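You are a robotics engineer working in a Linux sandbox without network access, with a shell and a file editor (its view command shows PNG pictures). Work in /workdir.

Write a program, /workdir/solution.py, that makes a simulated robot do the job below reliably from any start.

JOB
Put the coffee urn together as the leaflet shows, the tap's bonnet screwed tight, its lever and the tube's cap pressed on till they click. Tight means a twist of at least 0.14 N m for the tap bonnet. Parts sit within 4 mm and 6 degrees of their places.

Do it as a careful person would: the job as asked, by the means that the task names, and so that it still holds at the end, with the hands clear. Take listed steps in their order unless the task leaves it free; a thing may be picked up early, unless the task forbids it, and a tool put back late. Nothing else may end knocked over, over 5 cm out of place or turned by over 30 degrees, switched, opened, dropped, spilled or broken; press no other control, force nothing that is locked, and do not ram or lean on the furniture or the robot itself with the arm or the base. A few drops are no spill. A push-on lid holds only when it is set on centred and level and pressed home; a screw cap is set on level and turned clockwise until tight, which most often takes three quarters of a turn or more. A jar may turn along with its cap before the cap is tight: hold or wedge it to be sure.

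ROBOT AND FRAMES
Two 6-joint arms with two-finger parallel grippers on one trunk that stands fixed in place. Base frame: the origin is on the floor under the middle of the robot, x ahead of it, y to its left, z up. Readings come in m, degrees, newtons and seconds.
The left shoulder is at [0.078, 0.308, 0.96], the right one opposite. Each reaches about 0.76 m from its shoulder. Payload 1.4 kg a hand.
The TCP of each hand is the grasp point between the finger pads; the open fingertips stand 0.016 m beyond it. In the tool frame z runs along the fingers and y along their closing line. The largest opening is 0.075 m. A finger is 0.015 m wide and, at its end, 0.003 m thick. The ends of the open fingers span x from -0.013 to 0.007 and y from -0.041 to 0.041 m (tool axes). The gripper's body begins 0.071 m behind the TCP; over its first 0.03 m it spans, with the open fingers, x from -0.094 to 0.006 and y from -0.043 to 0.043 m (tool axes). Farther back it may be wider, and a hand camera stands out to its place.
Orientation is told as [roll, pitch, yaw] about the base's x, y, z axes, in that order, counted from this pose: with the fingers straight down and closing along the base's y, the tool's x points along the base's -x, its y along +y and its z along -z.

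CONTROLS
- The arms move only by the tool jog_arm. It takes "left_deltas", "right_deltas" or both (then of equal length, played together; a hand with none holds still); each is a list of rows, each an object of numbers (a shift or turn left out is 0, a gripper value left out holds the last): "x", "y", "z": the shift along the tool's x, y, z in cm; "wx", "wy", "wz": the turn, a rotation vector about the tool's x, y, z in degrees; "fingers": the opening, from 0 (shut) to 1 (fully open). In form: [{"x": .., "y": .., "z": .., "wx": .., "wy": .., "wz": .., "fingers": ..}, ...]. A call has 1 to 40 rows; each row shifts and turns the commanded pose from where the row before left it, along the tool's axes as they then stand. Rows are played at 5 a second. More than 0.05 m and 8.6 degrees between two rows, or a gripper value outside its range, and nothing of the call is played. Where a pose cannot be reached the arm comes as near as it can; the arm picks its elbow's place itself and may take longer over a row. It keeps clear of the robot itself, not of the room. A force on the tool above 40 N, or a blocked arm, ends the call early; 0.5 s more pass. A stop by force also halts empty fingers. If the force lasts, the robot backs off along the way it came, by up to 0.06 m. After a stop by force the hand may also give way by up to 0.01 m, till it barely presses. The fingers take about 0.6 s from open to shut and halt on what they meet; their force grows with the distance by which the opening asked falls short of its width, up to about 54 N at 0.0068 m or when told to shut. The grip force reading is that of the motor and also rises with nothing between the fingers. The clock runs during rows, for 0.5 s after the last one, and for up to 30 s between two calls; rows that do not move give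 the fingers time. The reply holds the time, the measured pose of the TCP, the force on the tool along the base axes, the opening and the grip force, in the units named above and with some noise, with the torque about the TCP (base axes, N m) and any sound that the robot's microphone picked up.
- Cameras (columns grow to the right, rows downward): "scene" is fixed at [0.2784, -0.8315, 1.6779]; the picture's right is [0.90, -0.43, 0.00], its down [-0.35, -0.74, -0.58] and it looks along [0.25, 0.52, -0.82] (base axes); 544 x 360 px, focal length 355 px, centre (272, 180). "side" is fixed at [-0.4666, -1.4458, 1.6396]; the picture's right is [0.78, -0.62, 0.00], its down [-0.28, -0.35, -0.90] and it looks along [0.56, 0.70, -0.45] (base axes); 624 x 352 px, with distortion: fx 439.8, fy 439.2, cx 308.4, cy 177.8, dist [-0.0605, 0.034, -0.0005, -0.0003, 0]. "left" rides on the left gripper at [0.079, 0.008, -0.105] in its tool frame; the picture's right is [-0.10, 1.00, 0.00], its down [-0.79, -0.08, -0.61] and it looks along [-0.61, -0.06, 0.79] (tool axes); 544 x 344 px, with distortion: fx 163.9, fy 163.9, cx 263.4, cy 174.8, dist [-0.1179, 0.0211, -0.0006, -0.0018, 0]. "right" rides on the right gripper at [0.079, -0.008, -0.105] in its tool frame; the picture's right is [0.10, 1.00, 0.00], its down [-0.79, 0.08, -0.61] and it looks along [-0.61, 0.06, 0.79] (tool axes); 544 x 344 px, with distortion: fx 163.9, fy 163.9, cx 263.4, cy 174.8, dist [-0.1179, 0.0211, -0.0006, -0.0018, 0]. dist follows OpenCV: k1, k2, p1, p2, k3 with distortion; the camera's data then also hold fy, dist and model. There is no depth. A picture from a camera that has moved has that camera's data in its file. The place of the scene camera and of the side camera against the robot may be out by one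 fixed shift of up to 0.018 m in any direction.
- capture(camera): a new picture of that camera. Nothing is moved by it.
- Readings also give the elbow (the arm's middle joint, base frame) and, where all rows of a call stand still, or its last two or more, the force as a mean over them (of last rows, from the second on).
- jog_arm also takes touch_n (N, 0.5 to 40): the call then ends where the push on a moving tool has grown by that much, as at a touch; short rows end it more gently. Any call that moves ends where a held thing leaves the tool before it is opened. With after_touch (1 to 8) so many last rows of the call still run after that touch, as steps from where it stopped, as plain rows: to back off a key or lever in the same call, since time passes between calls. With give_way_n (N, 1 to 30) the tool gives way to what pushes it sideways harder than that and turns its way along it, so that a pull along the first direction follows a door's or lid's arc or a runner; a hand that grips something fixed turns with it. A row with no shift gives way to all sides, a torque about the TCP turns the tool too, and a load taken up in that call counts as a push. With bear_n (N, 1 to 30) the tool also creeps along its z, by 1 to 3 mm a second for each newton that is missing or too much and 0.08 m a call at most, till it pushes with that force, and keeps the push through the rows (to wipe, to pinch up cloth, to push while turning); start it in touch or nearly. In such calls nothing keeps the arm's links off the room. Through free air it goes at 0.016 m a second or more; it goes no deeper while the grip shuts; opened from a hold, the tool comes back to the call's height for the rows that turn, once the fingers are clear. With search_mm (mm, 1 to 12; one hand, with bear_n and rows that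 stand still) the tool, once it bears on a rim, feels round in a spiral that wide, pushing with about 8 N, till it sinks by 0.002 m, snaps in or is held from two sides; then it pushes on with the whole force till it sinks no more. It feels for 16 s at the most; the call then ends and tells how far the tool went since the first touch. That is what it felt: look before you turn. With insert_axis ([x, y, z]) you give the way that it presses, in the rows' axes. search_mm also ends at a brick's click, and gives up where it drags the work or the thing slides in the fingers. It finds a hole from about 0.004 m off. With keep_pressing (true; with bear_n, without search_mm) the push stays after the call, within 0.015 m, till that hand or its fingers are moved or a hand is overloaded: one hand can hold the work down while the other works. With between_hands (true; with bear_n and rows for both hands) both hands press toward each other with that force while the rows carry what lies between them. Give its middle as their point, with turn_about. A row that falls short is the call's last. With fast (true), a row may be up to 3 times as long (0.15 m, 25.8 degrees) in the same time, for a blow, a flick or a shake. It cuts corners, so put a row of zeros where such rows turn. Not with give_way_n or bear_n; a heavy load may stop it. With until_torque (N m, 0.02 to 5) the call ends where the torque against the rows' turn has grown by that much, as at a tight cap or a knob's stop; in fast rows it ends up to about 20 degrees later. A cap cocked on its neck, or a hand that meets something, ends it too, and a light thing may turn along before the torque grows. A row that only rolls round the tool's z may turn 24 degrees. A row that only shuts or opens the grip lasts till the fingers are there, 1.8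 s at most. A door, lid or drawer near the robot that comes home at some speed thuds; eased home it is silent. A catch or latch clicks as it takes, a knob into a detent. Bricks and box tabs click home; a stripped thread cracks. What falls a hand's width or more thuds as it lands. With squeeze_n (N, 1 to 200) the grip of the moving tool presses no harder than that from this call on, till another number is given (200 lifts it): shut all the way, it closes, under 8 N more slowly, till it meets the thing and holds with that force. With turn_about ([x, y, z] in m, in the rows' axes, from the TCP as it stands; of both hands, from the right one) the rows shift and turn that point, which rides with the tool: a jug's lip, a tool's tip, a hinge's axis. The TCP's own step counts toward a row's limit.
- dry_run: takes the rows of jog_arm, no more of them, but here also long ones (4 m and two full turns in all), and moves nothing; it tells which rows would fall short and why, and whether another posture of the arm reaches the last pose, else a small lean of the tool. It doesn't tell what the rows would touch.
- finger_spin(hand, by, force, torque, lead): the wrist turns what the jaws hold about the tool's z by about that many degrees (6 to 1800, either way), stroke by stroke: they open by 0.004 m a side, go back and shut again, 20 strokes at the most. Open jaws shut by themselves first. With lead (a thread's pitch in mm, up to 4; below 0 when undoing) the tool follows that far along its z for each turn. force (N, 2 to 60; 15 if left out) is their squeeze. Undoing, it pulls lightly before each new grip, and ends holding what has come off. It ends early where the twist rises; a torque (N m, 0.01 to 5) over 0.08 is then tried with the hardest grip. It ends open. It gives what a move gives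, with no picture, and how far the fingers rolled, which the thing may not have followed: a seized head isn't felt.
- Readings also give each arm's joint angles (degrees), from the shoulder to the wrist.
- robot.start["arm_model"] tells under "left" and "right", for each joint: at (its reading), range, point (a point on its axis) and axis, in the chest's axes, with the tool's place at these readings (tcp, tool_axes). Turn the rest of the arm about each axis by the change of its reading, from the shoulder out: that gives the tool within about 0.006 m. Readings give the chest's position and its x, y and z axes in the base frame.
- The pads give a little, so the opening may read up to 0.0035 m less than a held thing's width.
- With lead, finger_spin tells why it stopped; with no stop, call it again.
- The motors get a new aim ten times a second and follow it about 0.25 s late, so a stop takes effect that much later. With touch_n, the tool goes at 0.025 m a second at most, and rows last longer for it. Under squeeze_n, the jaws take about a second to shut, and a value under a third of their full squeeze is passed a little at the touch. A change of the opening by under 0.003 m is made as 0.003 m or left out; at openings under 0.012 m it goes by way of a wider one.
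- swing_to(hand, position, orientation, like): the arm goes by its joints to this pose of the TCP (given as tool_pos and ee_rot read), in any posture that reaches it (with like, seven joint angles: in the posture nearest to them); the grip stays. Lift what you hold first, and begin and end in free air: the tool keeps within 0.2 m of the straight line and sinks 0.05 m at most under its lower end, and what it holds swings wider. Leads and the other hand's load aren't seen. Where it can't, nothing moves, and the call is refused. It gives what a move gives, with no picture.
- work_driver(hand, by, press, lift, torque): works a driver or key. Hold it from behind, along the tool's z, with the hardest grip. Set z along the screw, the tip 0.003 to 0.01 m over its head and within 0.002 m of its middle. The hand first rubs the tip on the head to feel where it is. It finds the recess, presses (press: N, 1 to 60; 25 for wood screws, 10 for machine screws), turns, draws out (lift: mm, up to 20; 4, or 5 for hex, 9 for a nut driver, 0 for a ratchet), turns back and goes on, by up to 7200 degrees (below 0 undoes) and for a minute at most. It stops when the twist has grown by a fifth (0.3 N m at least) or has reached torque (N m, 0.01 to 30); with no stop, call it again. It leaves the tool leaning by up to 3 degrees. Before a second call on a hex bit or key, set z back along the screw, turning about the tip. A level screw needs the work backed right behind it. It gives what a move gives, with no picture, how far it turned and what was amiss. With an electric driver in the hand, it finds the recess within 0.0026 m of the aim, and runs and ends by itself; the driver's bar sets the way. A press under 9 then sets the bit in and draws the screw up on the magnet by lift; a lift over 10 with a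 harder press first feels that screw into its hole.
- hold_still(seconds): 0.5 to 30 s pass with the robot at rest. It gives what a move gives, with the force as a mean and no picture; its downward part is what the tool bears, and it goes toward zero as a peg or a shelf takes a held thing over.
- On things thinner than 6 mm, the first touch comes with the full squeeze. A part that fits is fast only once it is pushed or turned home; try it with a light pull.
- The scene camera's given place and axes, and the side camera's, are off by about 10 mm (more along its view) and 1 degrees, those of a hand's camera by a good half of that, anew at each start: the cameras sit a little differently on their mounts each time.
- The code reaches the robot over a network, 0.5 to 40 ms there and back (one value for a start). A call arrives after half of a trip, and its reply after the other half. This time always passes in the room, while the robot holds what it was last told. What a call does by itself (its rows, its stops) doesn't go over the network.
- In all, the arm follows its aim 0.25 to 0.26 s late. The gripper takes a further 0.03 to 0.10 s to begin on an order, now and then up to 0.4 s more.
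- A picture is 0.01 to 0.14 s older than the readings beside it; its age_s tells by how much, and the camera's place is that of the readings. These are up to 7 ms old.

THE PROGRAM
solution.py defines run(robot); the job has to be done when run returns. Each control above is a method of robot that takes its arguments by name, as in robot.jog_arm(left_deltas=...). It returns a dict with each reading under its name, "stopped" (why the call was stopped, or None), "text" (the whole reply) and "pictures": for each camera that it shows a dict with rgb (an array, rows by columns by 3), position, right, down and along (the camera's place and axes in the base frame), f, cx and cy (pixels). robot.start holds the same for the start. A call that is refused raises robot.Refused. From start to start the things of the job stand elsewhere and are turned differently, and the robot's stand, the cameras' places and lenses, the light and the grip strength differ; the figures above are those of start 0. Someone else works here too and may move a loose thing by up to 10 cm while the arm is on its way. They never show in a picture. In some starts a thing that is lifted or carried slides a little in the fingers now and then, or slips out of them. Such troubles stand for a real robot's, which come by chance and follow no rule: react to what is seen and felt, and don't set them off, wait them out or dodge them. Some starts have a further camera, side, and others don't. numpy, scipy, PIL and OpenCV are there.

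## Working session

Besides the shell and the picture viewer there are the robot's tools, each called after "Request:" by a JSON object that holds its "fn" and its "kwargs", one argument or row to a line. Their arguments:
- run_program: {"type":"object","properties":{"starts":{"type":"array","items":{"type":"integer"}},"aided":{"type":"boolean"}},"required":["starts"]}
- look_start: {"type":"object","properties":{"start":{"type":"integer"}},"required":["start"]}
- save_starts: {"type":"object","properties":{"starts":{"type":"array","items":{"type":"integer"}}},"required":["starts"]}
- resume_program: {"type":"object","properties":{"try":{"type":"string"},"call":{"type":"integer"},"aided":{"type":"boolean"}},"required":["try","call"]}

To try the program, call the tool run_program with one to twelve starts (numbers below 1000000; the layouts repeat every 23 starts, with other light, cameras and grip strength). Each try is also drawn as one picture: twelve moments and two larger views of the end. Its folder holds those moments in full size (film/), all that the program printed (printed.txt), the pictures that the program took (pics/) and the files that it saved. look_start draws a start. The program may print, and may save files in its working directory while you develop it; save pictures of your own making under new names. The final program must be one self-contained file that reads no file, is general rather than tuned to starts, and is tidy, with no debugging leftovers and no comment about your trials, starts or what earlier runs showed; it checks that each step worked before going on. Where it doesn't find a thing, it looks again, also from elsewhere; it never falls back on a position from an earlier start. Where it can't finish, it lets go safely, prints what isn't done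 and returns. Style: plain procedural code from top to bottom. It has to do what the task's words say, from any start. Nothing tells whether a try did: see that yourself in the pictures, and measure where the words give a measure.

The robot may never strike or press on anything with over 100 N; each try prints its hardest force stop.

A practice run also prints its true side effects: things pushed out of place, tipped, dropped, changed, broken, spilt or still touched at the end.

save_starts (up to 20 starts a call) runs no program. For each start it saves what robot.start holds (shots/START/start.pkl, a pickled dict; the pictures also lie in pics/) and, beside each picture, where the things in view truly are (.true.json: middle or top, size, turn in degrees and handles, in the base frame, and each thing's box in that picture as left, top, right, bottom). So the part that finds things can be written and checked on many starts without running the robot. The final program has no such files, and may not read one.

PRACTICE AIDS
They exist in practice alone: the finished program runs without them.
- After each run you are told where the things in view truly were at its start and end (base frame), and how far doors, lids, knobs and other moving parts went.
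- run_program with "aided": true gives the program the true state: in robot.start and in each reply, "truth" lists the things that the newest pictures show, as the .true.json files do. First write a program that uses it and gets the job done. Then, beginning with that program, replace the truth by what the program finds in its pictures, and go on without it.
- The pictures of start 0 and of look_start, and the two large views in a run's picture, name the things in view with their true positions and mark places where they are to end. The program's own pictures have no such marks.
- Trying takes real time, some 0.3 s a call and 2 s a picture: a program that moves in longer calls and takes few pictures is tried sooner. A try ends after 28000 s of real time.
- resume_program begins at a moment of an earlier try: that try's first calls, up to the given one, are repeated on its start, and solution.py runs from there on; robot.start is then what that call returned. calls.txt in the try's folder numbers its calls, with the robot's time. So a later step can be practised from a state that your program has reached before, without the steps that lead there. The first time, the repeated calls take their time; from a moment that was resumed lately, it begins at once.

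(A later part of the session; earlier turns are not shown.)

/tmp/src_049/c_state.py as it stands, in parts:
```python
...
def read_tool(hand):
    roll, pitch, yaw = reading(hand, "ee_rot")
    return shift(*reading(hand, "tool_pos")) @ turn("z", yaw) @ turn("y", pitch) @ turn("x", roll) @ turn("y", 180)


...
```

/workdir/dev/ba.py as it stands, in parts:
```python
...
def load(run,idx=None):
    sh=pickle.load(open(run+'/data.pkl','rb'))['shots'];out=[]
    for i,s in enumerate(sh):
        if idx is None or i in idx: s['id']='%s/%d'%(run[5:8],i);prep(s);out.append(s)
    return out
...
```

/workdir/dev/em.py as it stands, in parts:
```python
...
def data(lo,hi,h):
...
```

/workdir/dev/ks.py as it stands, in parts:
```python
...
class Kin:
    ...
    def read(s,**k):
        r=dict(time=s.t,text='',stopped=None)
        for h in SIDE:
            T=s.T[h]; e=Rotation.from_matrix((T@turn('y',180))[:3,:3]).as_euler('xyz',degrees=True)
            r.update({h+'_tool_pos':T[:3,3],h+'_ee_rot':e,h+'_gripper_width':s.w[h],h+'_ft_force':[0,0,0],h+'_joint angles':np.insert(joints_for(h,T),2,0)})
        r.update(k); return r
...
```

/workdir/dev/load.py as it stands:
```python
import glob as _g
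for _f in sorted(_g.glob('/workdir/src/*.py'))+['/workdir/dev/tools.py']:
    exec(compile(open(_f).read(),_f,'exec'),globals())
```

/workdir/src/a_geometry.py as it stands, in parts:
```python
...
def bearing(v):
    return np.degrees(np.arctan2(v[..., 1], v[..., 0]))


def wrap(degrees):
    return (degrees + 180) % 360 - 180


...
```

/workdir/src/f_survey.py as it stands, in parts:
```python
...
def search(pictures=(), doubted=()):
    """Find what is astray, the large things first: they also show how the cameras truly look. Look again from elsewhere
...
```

View /workdir/pics/a.png

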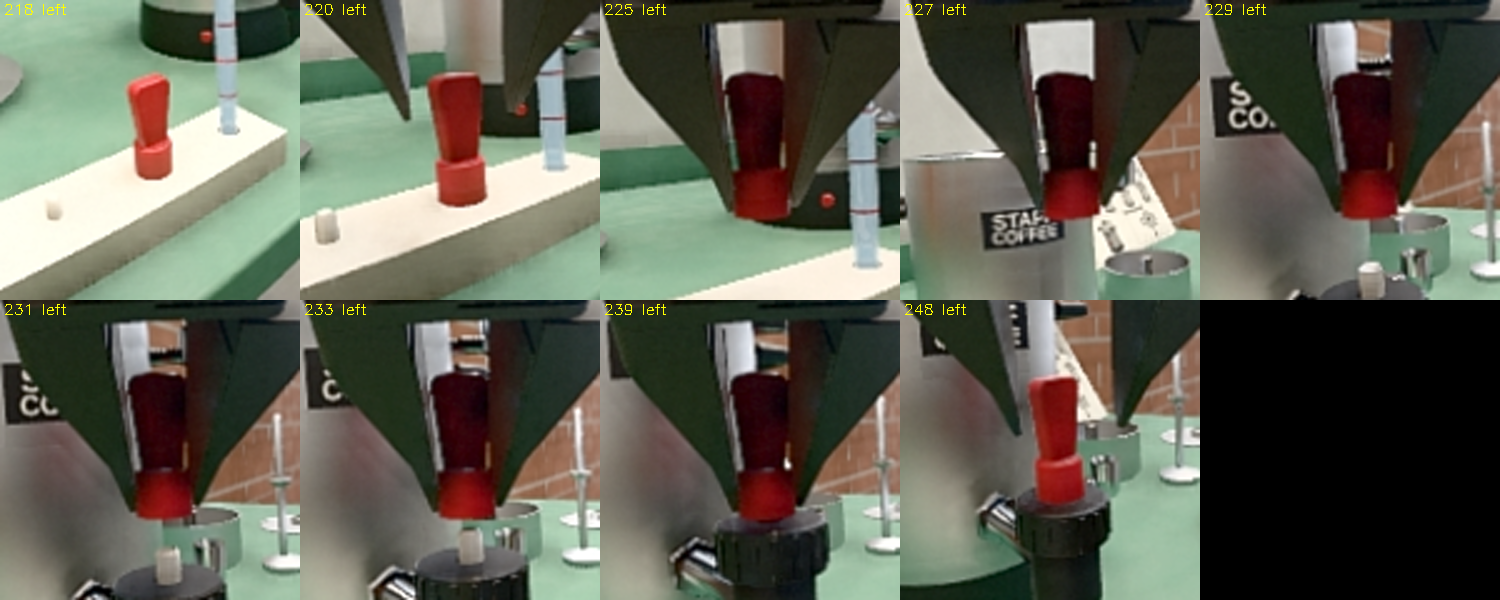

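```bash
cd /workdir && cat > /tmp/ly.py <<'E'
import sys,glob,pickle,re
exec(open('/workdir/dev/load.py').read())
for run in sorted(glob.glob('/workdir/runs/054_*')+glob.glob('/workdir/runs/04[3-8]_*')):
    try: d=pickle.load(open(run+'/data.pkl','rb'))
    except Exception: continue
    N=open(run+'/notes.txt').read()
    m=re.search(r'^(\d+) \d+s TAKEN (\w+) pitch (\d+) tap lever',N,re.M)
    if not m: continue
    n=int(m[1]);h=m[2];base=len(open(run+'/calls.txt').read().strip().split('\n'))-len(d['log'])
    out=[]
    for k,c,a,r in d['log']:
        if n-5<=k+base<=n and 'truth' in r:
            t=[x for x in (r['truth'] if isinstance(r['truth'],list) else r['truth']['things']) if x['name']==LEVER]
            if t and h+'_ee_rot' in r:
                NOW['reading']=r;T=read_tool(h)
                out.append('%s:%.1f(w%.1f)'%(c[:3],t[0]['yaw'],1000*r[h+'_gripper_width']));last=wrap(bearing(T[:,1])-90-t[0]['yaw'])
    print(run[-12:],m[3],' '.join(out),'heading in lever %.0f'%last)
E
KIN=1 python3 /tmp/ly.py 2>&1 | cut -c1-200
```

```text
/043_start10 55 jog:-90.0(w35.1) jog:-90.0(w35.1) jog:-90.0(w19.7) jog:-90.0(w19.7) heading in lever 71
/043_start11 52 jog:-55.0(w35.5) jog:-55.0(w35.5) jog:-54.0(w19.9) jog:-54.0(w19.9) heading in lever 46
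/043_start12 52 jog:-82.0(w35.2) jog:-82.0(w35.2) jog:-81.0(w19.9) jog:-81.0(w19.9) heading in lever 49
/043_start22 52 jog:-102.0(w35.4) jog:-102.0(w35.4) jog:-100.0(w20.0) jog:-100.0(w20.0) heading in lever 48
s/043_start4 30 jog:-85.0(w35.5) jog:-85.0(w35.5) jog:-85.0(w19.8) jog:-85.0(w19.8) heading in lever 9
s/043_start6 52 jog:-99.0(w35.4) jog:-99.0(w35.4) jog:-99.0(w20.0) jog:-99.0(w20.0) heading in lever 63
s/043_start7 52 jog:-73.0(w35.4) jog:-73.0(w35.4) jog:-73.0(w20.0) jog:-68.0(w19.7) heading in lever 45
s/043_start8 30 jog:-96.0(w35.6) jog:-96.0(w35.6) jog:-96.0(w19.8) jog:-96.0(w19.8) heading in lever 5
/044_start10 45 jog:-90.0(w35.4) jog:-90.0(w35.4) jog:-82.0(w19.7) jog:-82.0(w19.7) heading in lever 44
/044_start11 52 jog:-55.0(w35.5) jog:-55.0(w35.5) jog:-54.0(w19.9) jog:-54.0(w19.9) heading in lever 47
/044_start12 52 jog:-82.0(w35.0) jog:-82.0(w35.0) jog:-81.0(w19.9) jog:-81.0(w19.9) heading in lever 50
/044_start22 52 jog:-102.0(w35.4) jog:-102.0(w35.4) jog:-102.0(w20.0) jog:-102.0(w20.0) heading in lever 50
s/044_start4 50 jog:-85.0(w35.8) jog:-85.0(w35.8) jog:-85.0(w19.8) jog:-85.0(w19.8) heading in lever 19
s/044_start6 52 jog:-99.0(w35.9) jog:-99.0(w35.9) jog:-98.0(w20.0) jog:-98.0(w20.0) heading in lever 53
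s/044_start7 52 jog:-73.0(w35.4) jog:-73.0(w35.4) jog:-72.0(w20.0) jog:-72.0(w20.0) heading in lever 49
s/044_start8 30 jog:-96.0(w35.2) jog:-96.0(w35.2) jog:-96.0(w19.8) jog:-96.0(w19.8) heading in lever 5
s/045_start8 30 jog:-96.0(w35.2) jog:-96.0(w35.2) jog:-96.0(w19.8) jog:-96.0(w19.8) heading in lever 5
s/046_start0 53 jog:-96.0(w35.6) jog:-96.0(w35.6) jog:-96.0(w20.1) jog:-96.0(w20.1) heading in lever 53
s/046_start1 30 jog:-70.0(w35.0) jog:-70.0(w35.0) jog:-71.0(w19.8) jog:-71.0(w19.8) heading in lever 8
/046_start13 10 jog:-51.0(w35.0) jog:-51.0(w35.0) jog:-51.0(w19.6) jog:-51.0(w19.6) heading in lever -150
s/046_start3 53 jog:-93.0(w35.7) jog:-93.0(w35.7) jog:-93.0(w19.6) jog:-93.0(w19.6) heading in lever 38
s/046_start5 30 jog:-86.0(w35.6) jog:-86.0(w35.6) jog:-85.0(w20.2) jog:-85.0(w20.2) heading in lever 94
/047_start14 53 jog:-90.0(w35.3) jog:-90.0(w35.3) jog:-89.0(w20.2) jog:-89.0(w20.2) heading in lever 48
/047_start15 53 jog:-59.0(w35.4) jog:-59.0(w35.4) jog:-59.0(w20.0) jog:-59.0(w20.0) heading in lever 52
/047_start16 50 jog:-98.0(w35.5) jog:-98.0(w35.5) jog:-98.0(w20.9) jog:-98.0(w20.9) heading in lever 57
/047_start17 52 jog:-90.0(w35.4) jog:-90.0(w35.4) jog:-89.0(w20.0) jog:-89.0(w20.0) heading in lever 50
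/047_start18 53 jog:-92.0(w35.2) jog:-92.0(w35.2) jog:-92.0(w19.6) jog:-92.0(w19.6) heading in lever 41
/047_start19 52 jog:-97.0(w35.8) jog:-97.0(w35.8) jog:-87.0(w20.0) jog:-87.0(w20.0) heading in lever 51
s/047_start2 50 jog:-99.0(w35.3) jog:-99.0(w35.3) jog:-98.0(w19.9) jog:-98.0(w19.9) heading in lever 50
/047_start20 50 jog:-69.0(w35.9) jog:-69.0(w35.9) jog:-69.0(w19.5) jog:-69.0(w19.5) heading in lever 41
/047_start21 45 jog:-89.0(w35.5) jog:-89.0(w35.5) jog:-89.0(w19.6) jog:-89.0(w19.6) heading in lever 39
/047_start24 30 jog:-70.0(w36.0) jog:-70.0(w36.0) jog:-70.0(w19.7) jog:-70.0(w19.7) heading in lever -2
/047_start33 52 jog:-90.0(w35.4) jog:-90.0(w35.4) jog:-90.0(w21.2) jog:-90.0(w21.2) heading in lever 61
s/047_start9 53 jog:-110.0(w35.5) jog:-110.0(w35.5) jog:-109.0(w20.0) jog:-109.0(w20.0) heading in lever 47
/048_start18 50 jog:-92.0(w37.0) jog:-92.0(w37.0) jog:-92.0(w20.0) jog:-91.0(w20.0) heading in lever 51
/048_start21 35 jog:-88.0(w35.2) jog:-88.0(w35.2) jog:-88.0(w19.9) jog:-89.0(w19.9) heading in lever -0
s/048_start3 53 jog:-93.0(w35.8) jog:-93.0(w35.8) jog:-93.0(w19.6) jog:-93.0(w19.6) heading in lever 39
/048_start30 53 jog:-73.0(w35.2) jog:-73.0(w35.2) jog:-73.0(w19.9) jog:-73.0(w19.9) heading in lever 50
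054_start106 53 jog:-90.0(w35.9) jog:-90.0(w35.9) jog:-89.0(w20.3) jog:-89.0(w20.3) heading in lever 49
054_start107 53 jog:-59.0(w35.3) jog:-59.0(w35.3) jog:-59.0(w19.6) jog:-59.0(w19.6) heading in lever 43
054_start108 50 jog:-98.0(w35.6) jog:-98.0(w35.6) jog:-90.0(w20.2) jog:-90.0(w20.2) heading in lever 50
054_start109 35 jog:-90.0(w35.4) jog:-90.0(w35.4) jog:-90.0(w20.0) jog:-90.0(w20.0) heading in lever 0
054_start110 50 jog:-92.0(w35.9) jog:-92.0(w35.9) jog:-92.0(w19.6) jog:-92.0(w19.6) heading in lever 41
054_start111 35 jog:-97.0(w35.0) jog:-97.0(w35.0) jog:-97.0(w19.6) jog:-97.0(w19.6) heading in lever 9
054_start112 50 jog:-69.0(w35.2) jog:-69.0(w35.2) jog:-69.0(w19.7) jog:-69.0(w19.7) heading in lever 40
054_start113 35 jog:-89.0(w35.0) jog:-89.0(w35.0) jog:-89.0(w19.7) jog:-89.0(w19.7) heading in lever 0
054_start114 53 jog:-102.0(w35.9) jog:-102.0(w35.9) jog:-101.0(w20.0) jog:-101.0(w20.0) heading in lever 50
054_start115 53 jog:-96.0(w35.2) jog:-96.0(w35.2) jog:-95.0(w20.0) jog:-95.0(w20.0) heading in lever 52
054_start116 35 jog:-70.0(w35.6) jog:-70.0(w35.6) jog:-70.0(w19.8) jog:-70.0(w19.8) heading in lever 6
054_start117 53 jog:-99.0(w35.2) jog:-99.0(w35.2) jog:-100.0(w19.8) jog:-100.0(w19.8) heading in lever 41
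```

```bash
cd /workdir && cat src/i_urn.py src/j_main.py; cat dev/ks.sh; sed -n 1,200p dev/kin.py 2>/dev/null | head -80; ls dev
```

```text
# ---------------------------------------------------------------- bringing the urn within reach
#
# Held by its tap or a handle, the urn slides like a trailer: it rolls toward the hand and turns about a point beyond its axis.

# The places to hold it by: where, the width there (m), the hand's headings and its pitches.
URN_GRIPS = [(TAP @ shift(z=0.098), 0.0306, range(135, 226, 15), range(20, 71, 10))] + [
    (shift(0, 0.122 * side, 0.2158) @ turn("x", -side * lean), 0.012, (0, 180), range(-20, 61, 20)) for side in (-1, 1) for lean in (20, 45, 70)]
URN_BULK = np.array([(0, 0, 20, 95), (125, 0, 80, 15), (165, 0, 70, 25), (0, -110, 215, 35), (0, 110, 215, 35)]) / 1000
WORK_ROOM = np.array([(0, 0, 20, 105), (165, 0, 50, 50), (190, 0, 150, 75), (0, -110, 215, 45), (0, 110, 215, 45)]) / 1000
HAND_BULK = np.array([(-5, 0, -25, 25), (-50, 0, -88, 52), (-44, 0, -150, 40), (75, 0, -110, 30)]) / 1000
# How far from the shoulder a part's seat may lie for easy work, and how far round the urn (degrees).
HANDY = {PLUNGER: (0.55, 85), SPRING: (0.55, 85), BONNET: (0.53, 72), LEVER: (0.55, 85), GLASS: (0.6, 110), CAP: (0.56, 110),
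         STEM: (0.58, 180), BASKET: (0.57, 180), SPREADER: (0.56, 180), LID: (0.6, 180)}


def urn_holds():
    """The holds that keep the hand clear of the urn itself, with the pose of the point that it turns about, and the width."""
    own, result = solids_of({name: pose_of(name) for name in POSE if name == URN or ON.get(name) == URN}), []
    for place, width, headings, pitches in URN_GRIPS:
        balls, pivot = hand_balls(width + 0.016), turn("z", bearing(place[:2, 3])) @ shift(-0.08 ** 2 / length(place[:2, 3]))
        holds = place @ pointing(*np.reshape(np.meshgrid(headings, pitches), (2, -1))) @ shift(0.002, 0, -0.004)
        gaps = (distances(own, carry(pose_of(URN) @ holds, balls[:, :3])) - balls[:, 3]).min(1)
        result += [(hold, pivot, width) for hold in holds[gaps > 0.004]]
    return map(np.array, zip(*result))


def awkwardness(poses, parts, fussy):
    """What it costs, counted in strokes, to fit these parts with the urn at each pose; the first part may be fussy."""
    total = 100 * np.maximum(0.09 - on_table(poses[:, :3, 3]), 0)
    for name in [name for name in parts if name in POSE]:
        seats, costs = (poses @ SEATS[name][0])[:, :2, 3], []
        far, round_ = HANDY[name] - fussy * (name == parts[0]) * np.array([0.025, 18])
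        fetch = {hand: length(pose_of(name)[:2, 3] - shoulder(hand)[:2]) for hand in SIDE}
        for hand in SIDE:
            reach = length(seats - shoulder(hand)[:2])
            behind = np.abs(wrap(bearing(seats - poses[:, :2, 3]) - bearing(shoulder(hand) - poses[:, :3, 3]))) - round_
            handed = fetch[hand] > max(0.64, min(fetch.values()))
            costs.append((np.maximum(np.abs(reach - far + 0.13) - 0.13, 0) / 0.025) ** 2 + (np.maximum(behind, 0) / 15) ** 2
                         + handed * (20 if name in ON_BOARD or fussy and name == parts[0] else 2))
        total = total + np.min(costs, 0)
    return total


def plan_strokes(parts, fussy, stuck):
    """The cheapest of many random series of strokes: for each the hand, the hold, its width and the urn's poses; and the things in their way."""
    holds, pivots, widths = urn_holds()
    things = [name for name in placed_things() if name != URN and ON[name] != URN]
    prices = np.array([2.0 if name in GRIPS and ON[name] is None and name not in stuck else 50.0 for name in things])

    def gaps(poses, balls):
        points = carry(poses, balls[:, :3])
        return np.stack([(distances(solids_of({name: pose_of(name)}), points, 0.17) - balls[:, 3]).min(-1) for name in things], -1)

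    start, count, steps = pose_of(URN)[None], 30000, 8
    ends, costs, blocked, series = start, np.zeros(1), np.zeros((1, len(things)), bool), [[]]
    best = awkwardness(start, parts, fussy)[0], [], blocked[0]
    for _ in range(3):
        before, k, hands = RANDOM.integers(len(ends), size=count), RANDOM.integers(len(holds), size=count), RANDOM.choice(list(SIDE), count)
        turns = np.linspace(*RANDOM.normal(0, 9, (2, count)), steps, axis=1)
        pulls, yaws = RANDOM.uniform(0, 0.03, (count, 1)), np.cumsum(turns, 1)
        x, y = (np.cumsum(pulls * f(np.radians(yaws - turns / 2)), 1) for f in (np.cos, np.sin))
        paths = (ends[before] @ pivots[k])[:, None] @ standing(*np.pad([x, y, yaws], ((0, 0), (0, 0), (1, 0))), 0) @ inverse(pivots[k])[:, None]
        tools, able = paths @ holds[k, None], np.zeros((count, steps + 1), bool)
        for hand in SIDE:
            able[hands == hand] = slack(aim(hand, tools[hands == hand])) > 8
            able[hands == hand, 0] &= slack(aim(hand, backed(tools[hands == hand, 0], 0.045))) > 5
        keep = able.all(1)
        if not keep.any():
            break
        before, k, hands, paths, tools = before[keep], k[keep], hands[keep], paths[keep], tools[keep]
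        swept, pulled = gaps(paths[:, 1:], URN_BULK), np.cumsum(length(np.diff(tools[..., :3, 3], axis=1)), 1)
        blocked = blocked[before] | (swept < 0.012).any(1) | (gaps(tools, HAND_BULK) < 0.012).any(1)
        risk = (np.maximum(0.015 + 0.25 * pulled[..., None] - swept, 0) * ~(blocked & (prices < 50))[:, None]).max((1, 2))
        costs = costs[before] + 1 + pulled[:, -1] + (risk / 0.02) ** 2
        series = [series[b] + [(hand, holds[i], widths[i], path)] for b, hand, i, path in zip(before, hands, k, paths)]
        at_last = blocked | (gaps(paths[:, -1], WORK_ROOM) < 0.012)
        totals = costs + at_last @ prices + awkwardness(paths[:, -1], parts, fussy)
        if totals.min() < best[0]:
            best = totals.min(), series[totals.argmin()], at_last[totals.argmin()]
        keep = np.argsort(totals + 50 * (costs + blocked @ prices + 1 > best[0]))[:300]
        ends, costs, blocked, series = paths[keep, -1], costs[keep], blocked[keep], [series[i] for i in keep]
    return best[1], [name for name, hit in zip(things, best[2]) if hit]


def haul(hand, hold, width, path):
    """Slide the urn through these poses. Held high up, it is lifted a little, or it would tip before it slides."""
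    path = inverse(pose_of(URN)) @ path
    approach(hand, URN, hold, width + 0.016)
    set_fingers(hand, 0, squeeze_n=50)
    if abs(opening(hand) - width) < 0.005:
        start, tool = pose_of(URN), tool_pose(hand)
        path = [a @ nudge(share * apart(a, b)) for a, b in zip(path, path[1:]) for share in (1 / 3, 2 / 3, 1)]
        tow(hand, start @ np.array(path) @ inverse(start) @ tool, 9 if hold[2, 3] > 0.15 else 2)
        POSE[URN] = upright(tool_pose(hand) @ inverse(tool) @ start)
    ASTRAY.add(URN)
    set_fingers(hand, width + 0.016)
    slide(hand, backed(tool_pose(hand), 0.06))
    take_stock()


def bring_urn_near(parts, fussy=0):
    """Slide and turn the urn till the hands can fit these parts, and first move what is in its way."""
    stuck = []
    for _ in range(12):
        strokes, in_the_way = plan_strokes(parts, fussy, stuck)
        if not strokes:
            return
        if in_the_way:
            balls = [(path, URN_BULK) for _, _, _, path in strokes] + [(path @ hold, HAND_BULK) for _, hold, _, path in strokes]
            balls += [(strokes[-1][3][-1:], WORK_ROOM)]
            balls = [np.r_[point, ball[3]] for poses, group in balls for points in carry(poses, group[:, :3]) for point, ball in zip(points, group)]
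            if in_the_way[0] not in GRIPS or not sure(in_the_way[0]) or not set_aside(in_the_way[0], keep_off=balls):
                stuck.append(in_the_way[0])
        else:
            haul(*strokes[0])


# ---------------------------------------------------------------- the job

def parts_left():
    return [name for name in SEATS if ON.get(name) != URN]


def swap_ends(name):
    """Take the part's other end for its top."""
    swap, change = shift(z=HEIGHT[name]) @ turn("x", 180), np.eye(6 * len(SLOTS))
    change[SLOT[name], SLOT[name]] = adjoint(inverse(swap))
    POSE[name], NOW["doubt"] = POSE[name] @ swap, change @ NOW["doubt"] @ change.T


def move_for(hand, name):
    """Move a part to a place from where this hand can put it in. False if there is no way."""
    return set_aside(name, [hand], suits=lambda place: best_hold(hand, name, place)["both"] > 0.6)


def fetch(name):
    """Take a part so that it can be put in. If no hand can do both, first move the part or the urn."""
    fussy = 0
    for _ in range(9):
        if not sure(name):
            raise Trouble(f"the {name} is not found")
        if name in (SPRING, GLASS) and lies(pose_of(name)) and all(best_hold(hand, name)["both"] < 0.5 for hand in SIDE):
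            swap_ends(name)
        options = {hand: best_hold(hand, name) for hand in SIDE}
        both, taker = (max(SIDE, key=lambda hand: options[hand][key]) for key in ("both", "taking"))
        if options[both]["both"] > 0.3:
            return take(both, name, options[both]["hold"])
        if name == LID and options[taker]["taking"] < 0.5 and stroke_lid_near():
            continue
        putters = sorted(SIDE, key=lambda hand: -options[hand]["putting"] - 0.2 * (hand == taker))
        if not any(options[hand]["putting"] > 0.5 and move_for(hand, name) for hand in putters):
            fussy = min(fussy + 1, 3)
            bring_urn_near(parts_left(), fussy)
    raise Trouble(f"the {name} cannot be taken so that it goes in")


def put_away(hand):
    set_down(hand, free_places(HELD[hand], [hand]))


def next_step():
    """Go on from whatever state the work is in, till the next part is in."""
    name = parts_left()[0]
    for hand in list(HELD):
        check_hold(hand)
    take_stock()
    if name not in FASTENED and sure(name) and ON[name] is None and seated(name):
        return hand_over(name, URN)
    for hand in list(HELD):
        if HELD[hand] != name or not NOW["urn is near"]:
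            put_away(hand)
    if not NOW["urn is near"]:
        bring_urn_near(parts_left())
        NOW["urn is near"] = True
    if not HELD:
        fetch(name)
    if not put_in(ON[name]):
        if name in (BONNET, CAP) and name in DROPPED:
            swap_ends(name)
        if name != GLASS:
            put_away(ON[name])
        raise Trouble(f"the {name} did not go in")


def attempt(step, *arguments):
    """False if the step ends in trouble."""
    try:
        step(*arguments)
    except (Trouble, ValueError) as trouble:
        print("Setback:", trouble)
        return False
    return True


def run(robot):
    begin(robot)
    NOW.update({"urn is near": False, "setbacks": 0})
    attempt(survey)
    while parts_left() and NOW["setbacks"] < 8:
        NOW["setbacks"] = 0 if attempt(next_step) else NOW["setbacks"] + 1
    for hand in list(HELD):
        attempt(put_away, hand)
    for hand in SIDE:
        attempt(park, hand, 45)
    print(f"Not done: the urn still lacks the {', '.join(parts_left())}." if parts_left() else "The urn is put together.")
#!/bin/bash
export OMP_NUM_THREADS=1 OPENBLAS_NUM_THREADS=1
cd /workdir
timeout 560 python3 dev/ks.py "range($1,$2,2)" > /tmp/k0.txt 2>&1 &
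timeout 560 python3 dev/ks.py "range($1+1,$2,2)" > /tmp/k1.txt 2>&1
wait; cat /tmp/k0.txt /tmp/k1.txt
import numpy as np
from scipy.spatial.transform import Rotation as Rot
SIGN={'left':1,'right':-1}
DOWN=np.diag([-1.,1.,-1.])
LO=np.array([-148,-88,2,-88,2,-118.]);HI=np.array([173,118,175,88,178,118.])
def rx(a):
    c,s=np.cos(np.radians(a)),np.sin(np.radians(a));return np.array([[1,0,0],[0,c,-s],[0,s,c]])
def ry(a):
    c,s=np.cos(np.radians(a)),np.sin(np.radians(a));return np.array([[c,0,s],[0,1,0],[-s,0,c]])
def rz(a):
    c,s=np.cos(np.radians(a)),np.sin(np.radians(a));return np.array([[c,-s,0],[s,c,0],[0,0,1]])
TCP=np.array([0.044,0,0.1663])
def chain(hand,q):
    s=SIGN[hand];Y=rz(-s*q[0])
    p0=np.array([0.06,0.3*s,0.96])
    p1=p0+Y@[0.02,0,0]
    p2=p1+Y@ry(q[1])@[0,0,0.264]
    p3=p2+Y@ry(q[1]+q[2]-90)@[0.245,0,0.06]
    P=Y@ry(q[1]+q[2]+q[3]-180)
    p4=p3+P@[0,0,-0.074]
    R=P@rx(s*(q[4]-90))@rz(s*q[5])@DOWN
    return [p0,p1,p2,p3,p4,p4+R@TCP],R
def fk(hand,q):
    P,R=chain(hand,q);return P[-1],R
L2=np.hypot(0.245,0.06);A2=np.degrees(np.arctan2(0.06,0.245))
def ik(hand,p,R):
    s=SIGN[hand];W=p-R@TCP-[0.06,0.3*s,0.96]
    yaw=np.degrees(np.arctan2(W[1],W[0]))
    M=rz(-yaw)@R@DOWN
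    b=np.degrees(np.arcsin(np.clip(-M[1,2],-1,1)))
    ph=np.degrees(np.arctan2(M[0,2],M[2,2]))
    c=np.degrees(np.arctan2(M[1,0],M[1,1]))
    r=np.hypot(W[0],W[1])-0.02+0.074*np.sin(np.radians(ph));h=W[2]+0.074*np.cos(np.radians(ph))
    d=np.hypot(r,h);k=(d*d-0.264**2-L2**2)/(2*0.264*L2)
    if abs(k)>1: return None
    e=np.arccos(k)
    q1=np.degrees(np.arctan2(r,h)-np.arctan2(L2*np.sin(e),0.264+L2*np.cos(e)))
    q2=np.degrees(e)+A2
    return np.array([-s*yaw,q1,q2,ph+180-q1-q2,90+s*b,s*c])
def margin(hand,p,R):
    q=ik(hand,p,R)
    if q is None: return -99
    return min((q-LO).min(),(HI-q).min(),q[2]-A2-10)
def tool(yaw,pitch=0,roll=0):
    "yaw: heading in which the camera looks; pitch>0: fingers lean that way"
    return rz(yaw)@ry(-pitch)@rx(roll)@DOWN
def rpy(R): return Rot.from_matrix(R@DOWN).as_euler('xyz',degrees=True)
def from_rpy(e): return Rot.from_euler('xyz',e,degrees=True).as_matrix()@DOWN
if __name__=='__main__':
    import pickle
    for s in [0,1,13]:
        d=pickle.load(open(f'shots/{s}/start.pkl','rb'))
        for h in SIGN:
            q=np.array(d[h+'_joint angles'])[[0,1,3,4,5,6]]
            p,R=fk(h,q);print((p-d[h+'_tool_pos']).round(4),(rpy(R)-d[h+'_ee_rot']).round(2),(ik(h,p,R)-q).round(3))
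    # reach table: for TCP height z and tilt, the max radius and the headings
    for z in [0.76,0.8,0.85,0.9,0.95,1.0,1.05,1.1,1.15,1.2]:
        out=[]
        for pitch in [-80,-60,-45,-30,-15,0,15,30,45,60,75,90]:
            best=(0,0)
            for yaw in range(0,181,10):
                for r in np.arange(0.8,0.2,-0.01):
                    if r<best[0]: break
                    if margin('left',np.array([0.06+r,0.3,z]),tool(yaw,pitch))>3:
                        if r>best[0]: best=(r,yaw)
                        break
            out.append('%d:%.2f@%3d'%(pitch,*best))
        print(z,' '.join(out))
__pycache__
ba.py
build.sh
cam.py
dbg.py
dv.py
ed.py
em.py
fing.py
hv.py
ih.py
intr.py
kin.py
kl.py
kl.sh
km.py
ks.py
ks.sh
lay.py
layouts.pkl
lg.py
load.py
load0.py
lows.py
lows2.py
ly.py
mk_lay.py
mont.py
nomodel.py
nt.sh
plot.py
rc.py
rp.py
sba.pkl
sba.py
sba2.py
shapes.py
shots.py
shp.py
shp2.py
slips.py
sm.sh
st.py
stub.sh
sv.py
sv2.py
sv3.py
t1.py
t10.py
t2.py
t3.py
t4.py
t5.py
t6.py
t7.py
t8.py
t9.py
tl.py
tools.py
vis.py
zoom.py
```

```bash
cd /workdir && ls runs/054_start108 | tr '\n' ' '; cat dev/st.py; cat dev/ks.py; sed -n 150,230p dev/tools.py
```

```text
calls.txt ck0017.pkl ck0059.pkl ck0085.pkl ck0117.pkl ck0210.pkl ck0248.pkl ck0285.pkl ck0321.pkl ck0350.pkl ck0390.pkl ck0423.pkl ck0461.pkl data.pkl dbg film film.png notes.txt pics printed.txt solution.py import os; os.environ['KIN']='1'
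exec(open('/workdir/dev/load.py').read())
def pics(run,ck,lo,hi):
    d=pickle.load(open(f'/workdir/runs/{run}/data.pkl','rb')); begin(Fake(d['start'])); restore(run,ck); out=[]
    for s in d['shots']:
        if lo<=s['n']<=hi:
            take_readings(s['read']); p=prepare(s['cam'],s)
            if s['cam'] in SIDE: mask_the_hand(p)
            out.append(p)
    return out
if __name__=='__main__':
  rod=tube(4.9, 10.2, 190, sides=STEEL, top=STEEL)
  M={'now':SHAPES[STEM],'lipsteel':[tube(27.4,0,10.2,lip=STEEL),rod,tube(13,110,112.6,lip=STEEL)],'round':[tube(27.4,0,10.2,**all_round(STEEL)),rod,tube(13,110,112.6,**all_round(STEEL))],
   'round2':[tube(27.4,0,10.2,**all_round(STEEL)),rod],'rod':[rod]}
  for run,ck,lo,hi in (('050_start7',518,501,518),('050_start7',17,1,17),('050_start31',17,1,17),('050_start34',17,1,17)):
    P=pics(run,ck,lo,hi); ASTRAY.clear(); print(run,np.degrees(np.arccos(POSE[STEM][2,2])).round())
    for k,m in M.items():
        r=[]
        for p in P:
            recall(p); f=trial(p,STEM,m,doubt(2,.3,.3,1,POSE[STEM])); r+=[f['share']] if f else []
        print('  %-9s'%k,np.round(r,2),np.mean(r).round(2))
# kinematic stand-in: tests the planning only
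import os; os.environ["KIN"]="1"
exec(open('/workdir/dev/load.py').read())
import sys, traceback
LAY=pickle.load(open('/workdir/dev/layouts.pkl','rb'))
class Kin:
    class Refused(Exception): pass
    def __init__(s):
        s.T={h:links(h,station(h,45))[3] for h in SIDE}; s.w={h:0.03 for h in SIDE}; s.t=0; s.start=dict(s.read(),pictures={c:dict(position=[0,0,0],right=[1,0,0],down=[0,1,0],along=[0,0,1]) for c in ('left','right','scene')}); s.turned=0
    def read(s,**k):
        r=dict(time=s.t,text='',stopped=None)
        for h in SIDE:
            T=s.T[h]; e=Rotation.from_matrix((T@turn('y',180))[:3,:3]).as_euler('xyz',degrees=True)
            r.update({h+'_tool_pos':T[:3,3],h+'_ee_rot':e,h+'_gripper_width':s.w[h],h+'_ft_force':[0,0,0],h+'_joint angles':np.insert(joints_for(h,T),2,0)})
        r.update(k); return r
    def jog_arm(s,**k):
        for h in SIDE:
            for row in k.get(h+'_deltas',()):
                d=np.array([row.get(a,0) for a in ('x','y','z','wx','wy','wz')],float)
                if length(d[:3])>5 or length(d[3:])>8.6: print('   ROW TOO LONG',d)
                s.T[h]=s.T[h]@nudge(np.r_[d[:3]/100,np.radians(d[3:])]); s.t+=0.2
                if slack(joints_for(h,s.T[h]))<-1: print('   OUT OF REACH',h,joints_for(h,s.T[h])); raise RuntimeError
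                if 'fingers' in row: s.w[h]=row['fingers']*OPEN or NOW['w']
        s.t+=0.5
        if 'until_torque' in k:
            s.turned+=sum(length(np.array([r.get(a,0) for a in('wx','wy','wz')])) for h in SIDE for r in k.get(h+'_deltas',())); EV.append('.')
            if s.turned>1080: return s.read(stopped='torque')
        return s.read(text='heard: snap' if 'bear_n' in k else '')
EV=[]
def look(hand,*first,**k): return {n:1.0 for n in first}
def take_stock():
    ASTRAY.clear()
    for h in SIDE: travel(h,station(h,0))
def press_home(hand, clicks): return True
def pushing(hand,q,f): return links(hand,q)[3]
def report(t): raise t
def check_hold(hand): pass
_approach=approach
def approach(hand,name,hold,width):
    NOW['w']=width-0.016; _approach(hand,name,hold,width)
    EV.append('%s:%s%.0f'%(hand[0].upper(),name.split()[-1][:4],np.degrees(np.arccos(-(pose_of(name)@hold)[2,2]))))
_haul=haul
def haul(hand,hold,width,path):
    _haul(hand,hold,width,path); EV.append('(%s %.2f %.2f %.0f)'%('tap' if width>.02 else 'handle',*POSE[URN][:2,3],bearing(POSE[URN][:,0]))); TR.append(path)
_set_down=set_down
def set_down(hand,spot): n=HELD[hand]; _set_down(hand,spot); EV.append('(down %.2f %.2f)'%tuple(POSE[n][:2,3]))
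_dn=stroke_lid_near
def stroke_lid_near():
    r=_dn(); EV.append('(drawn %s)'%r); return r
_orbit=orbit
def orbit(hand,name,degrees,drop=0.0,**k):
    went,st=_orbit(hand,name,degrees,drop,**k)
    return (-5 if st else went),st
TR=[]
def setup(s,jit=0):
    robot=Kin(); begin(robot); EV.clear(); TR.clear()
    R=np.random.default_rng(s); G=standing(*R.normal(0,0.015*jit,2),R.normal(0,2*jit),0)
    for n,p in LAY[s%23].items(): believe(n,G@p,doubt(.5,.2,.1,.5))
    for n,p in ON_BOARD.items(): believe(n,p,doubt(.5,.2,.1,.5),BOARD)
    for h in SIDE: POSE[h+' camera']=shift(*CAM0[h][:3,3]); POSE[h+' camera'][:3,:3]=Rotation.from_matrix(CAM0[h][:3,:3]).as_matrix(); ON[h+' camera']=h
    note_the_table(); return robot
def survey(): pass
_begin=begin
if __name__=='__main__':
  for s in eval(sys.argv[1]):
    begin=_begin; robot=setup(s,s>=23); t0=time.time(); begin=lambda r:None
    try: run(robot); res='ok'
    except Exception as e: res='FAIL %r'%e; (print(traceback.format_exc(limit=-1)[-300:]) if not isinstance(e,Trouble) else 0)
    print(s,res,'%.0fs sim %.0fs cpu'%(robot.t,time.time()-t0),' '.join(EV).replace('. ','.'),flush=True)
        print('Setback:', trouble); report(trouble); return False
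    return True
if not os.environ.get('KIN'):
    def glided(held, r, hand, goal, *a):
        import inspect
        if any(f.function == 'offer' for f in inspect.stack(0)):
            note('glided', '%.1f %.1f %.1f' % tuple(1000 * turn('z', 90 - bearing(tool_pose(hand)[:, 1]))[:3, :3] @ ((tool_pose(hand) - goal) @ POSE[HELD[hand]])[:3, 3]))
    wrap_note('glide', glided)
    wrap_note('take', lambda held, r, hand, name, hold: note('TAKEN', hand, 'pitch %.0f' % np.degrees(np.arccos(-hold[2, 2])), both(name), state(hand)))
    wrap_note('lower', lambda held, r, hand, goal: note('lowered', 'left %.1f' % (1000 * (tool_pose(hand) - goal)[2, 3]), both(HELD[hand]) if hand in HELD else '', state(hand)))
    _lower = lower
    def lower(hand, goal):
        n = HELD.get(hand)
        if n in TRUTH and URN in TRUTH and 'truth' in NOW['reading'] and off_seat(n)[0] < 15:
            # the middle of the part against the seat's axis, in the hand's heading: estimated and true
            U = true_pose(TRUTH[URN]); back = turn('z', 90 - bearing(tool_pose(hand)[:, 1]))[:2, :2]
            axis = np.array(TRUTH[PLUNGER]['centre']) if n in ON_TAP[1:] else np.array(TRUTH[GLASS]['centre']) if n == CAP else (U @ SEATS[n][0])[:3, 3]
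            mid = carry(pose_of(n), np.array([[0, 0, SKINS[n][:, 2].max() / 2]]))[0]
            note('aligned', n, 'up %.0f' % off_seat(n)[1], 'est %.1f %.1f' % tuple(1000 * back @ (mid - (pose_of(URN) @ SEATS[n][0])[:3, 3])[:2]), 'true %.1f %.1f' % tuple(1000 * back @ (np.array(TRUTH[n]['centre']) - axis)[:2]), 'tilt', TRUTH[n].get('tilt'), 'pitch %.0f' % np.degrees(np.arccos(-tool_pose(hand)[2, 2])))
        _lower(hand, goal)
    wrap_note('let_go', lambda held, r, hand, carrier: note('LET GO', both(held[hand])))
    wrap_note('seated', lambda held, r, name: note('SEATED', r, np.round(off_seat(name), 1), both(name)))
    wrap_note('haul', lambda held, r, hand, hold, width, path: note('HAULED', hand, width, 'planned', path[-1][:2, 3], '%.0f' % bearing(path[-1][:, 0]), urn_note()))
    wrap_note('press_home', lambda held, r, hand, *a: note('pressed', r, both(HELD[hand]), state(hand)))
    wrap_note('orbit', lambda held, r, hand, name, deg, *a, **k: note('orbit %.0f went %.0f' % (deg, r[0]), r[1], both(name), reading(hand, 'torque')) if deg < 0 else None)
    wrap_note('stroke_lid_near', lambda held, r: note('DRAWN', r, both(LID)))
    _find = find
    def find(name, pictures):
        old = pose_of(name) if name in POSE else None; _find(name, pictures)
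        if 'table' in NOW: note('FIND', name, None if old is None else old[:2, 3], '->', (pose_of(name)[:3, 3], round(bearing(pose_of(name)[:, 0]))) if sure(name) else None, 'true', (true_pose(TRUTH[name])[:3, 3], round(bearing(true_pose(TRUTH[name])[:, 0])), TRUTH[name].get('tilt')) if name in TRUTH else '?')
    _settle = settle
    def settle(name, pose, pictures):
        r = _settle(name, pose, pictures); P = POSE[name]
        VERB.setdefault('cand', []).append('%.2f(%.3f %.3f %.3f t%.0f b%.0f)' % (r, *carry(P, np.array([[0, 0, SKINS[name][:, 2].max() / 2]]))[0], np.degrees(np.arccos(min(1, P[2, 2]))), bearing(P[:, 2]))); return r
    _recover = recover
    def recover(name, pictures):
        checkpoint(); VERB['cand'] = []; t0 = time.time(); _recover(name, pictures); c = VERB['cand']; t = TRUTH.get(name)
        note('RECOVER', name, sure(name), c[-1] if sure(name) else '', 'others', sorted(set(c))[::-1][:3], 'true', t and (t['centre'], t.get('tilt'), t['yaw']), '%.0fs' % (time.time() - t0))
    wrap_note('put_in', lambda held, r, hand: checkpoint())
    wrap_note('bring_urn_near', lambda held, r, *a: checkpoint())
    wrap_note('survey', lambda held, r: (note('SURVEY', urn_note(), [n for n in SHAPES if n not in POSE]), checkpoint()))
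def go_on():
    troubles = 0
    while parts_left() and troubles < 6:
        try: next_step()
        except Trouble as trouble: troubles += 1; report(trouble)
    note('END', parts_left())
    for n in SEATS: note('  final', both(n))
def replay(run, ck, n):
    "offline: the filter of a checkpoint, with the picture of call n"
    d = pickle.load(open(sorted(glob.glob(f'/workdir/runs/{run}*/data.pkl'))[0], 'rb')); restore(run, ck)
    base = len(open(sorted(glob.glob(f'/workdir/runs/{run}*/calls.txt'))[0]).read().strip().split('\n')) - len(d['log'])
    s = [s for s in d['shots'] if s['n'] + base == n][0]; take_readings(s['read']); TRUTH.update(s['truth'])
    return prepare(s['cam'], s)

_run = run
def full(robot):
    note_truth(robot.start); t0 = time.time()
    try: _run(robot)
    finally:
        note('END', parts_left(), 'real %.0f' % (time.time() - t0))
        for n in SEATS: note('  final', both(n))
        pickle.dump(dict(log=LOG, shots=SHOTS, start=dict(robot.start)), open('data.pkl', 'wb'))

# ---- practice: let parts go on the way, to try the recovery
def start_number(): return int(os.getcwd().split('start')[-1])
def dropping(robot, parts, drops, share=(0.1, 1.0), limit=5):
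    global parts_left, put_in
    R = np.random.default_rng(start_number()); todo = list(parts); drops = list(drops); real = put_in
    def parts_left():
        left = [n for n in todo if ON.get(n) != URN]
        if left and NOW['setbacks'] >= limit:
            note('GIVEN UP', left[0]); todo.remove(left[0]); NOW['setbacks'] = 0
            if left[0] in ASTRAY: ASTRAY.discard(left[0]); POSE.pop(left[0]); ON.pop(left[0])
            return left[1:]
        return left
    def put_in(hand):
        name = HELD[hand]
        if name not in drops: return real(hand)
        drops.remove(name); spin = HEADINGS[ease_by_spin(hand).argmax()]; park(OTHER[hand], 45)
        path = route(hand, angles(hand), aim(hand, over_seat(name, spin, SEATS[name][1] + 20)), room(arm=OTHER[hand]), tool_balls(hand), 0.02)
```

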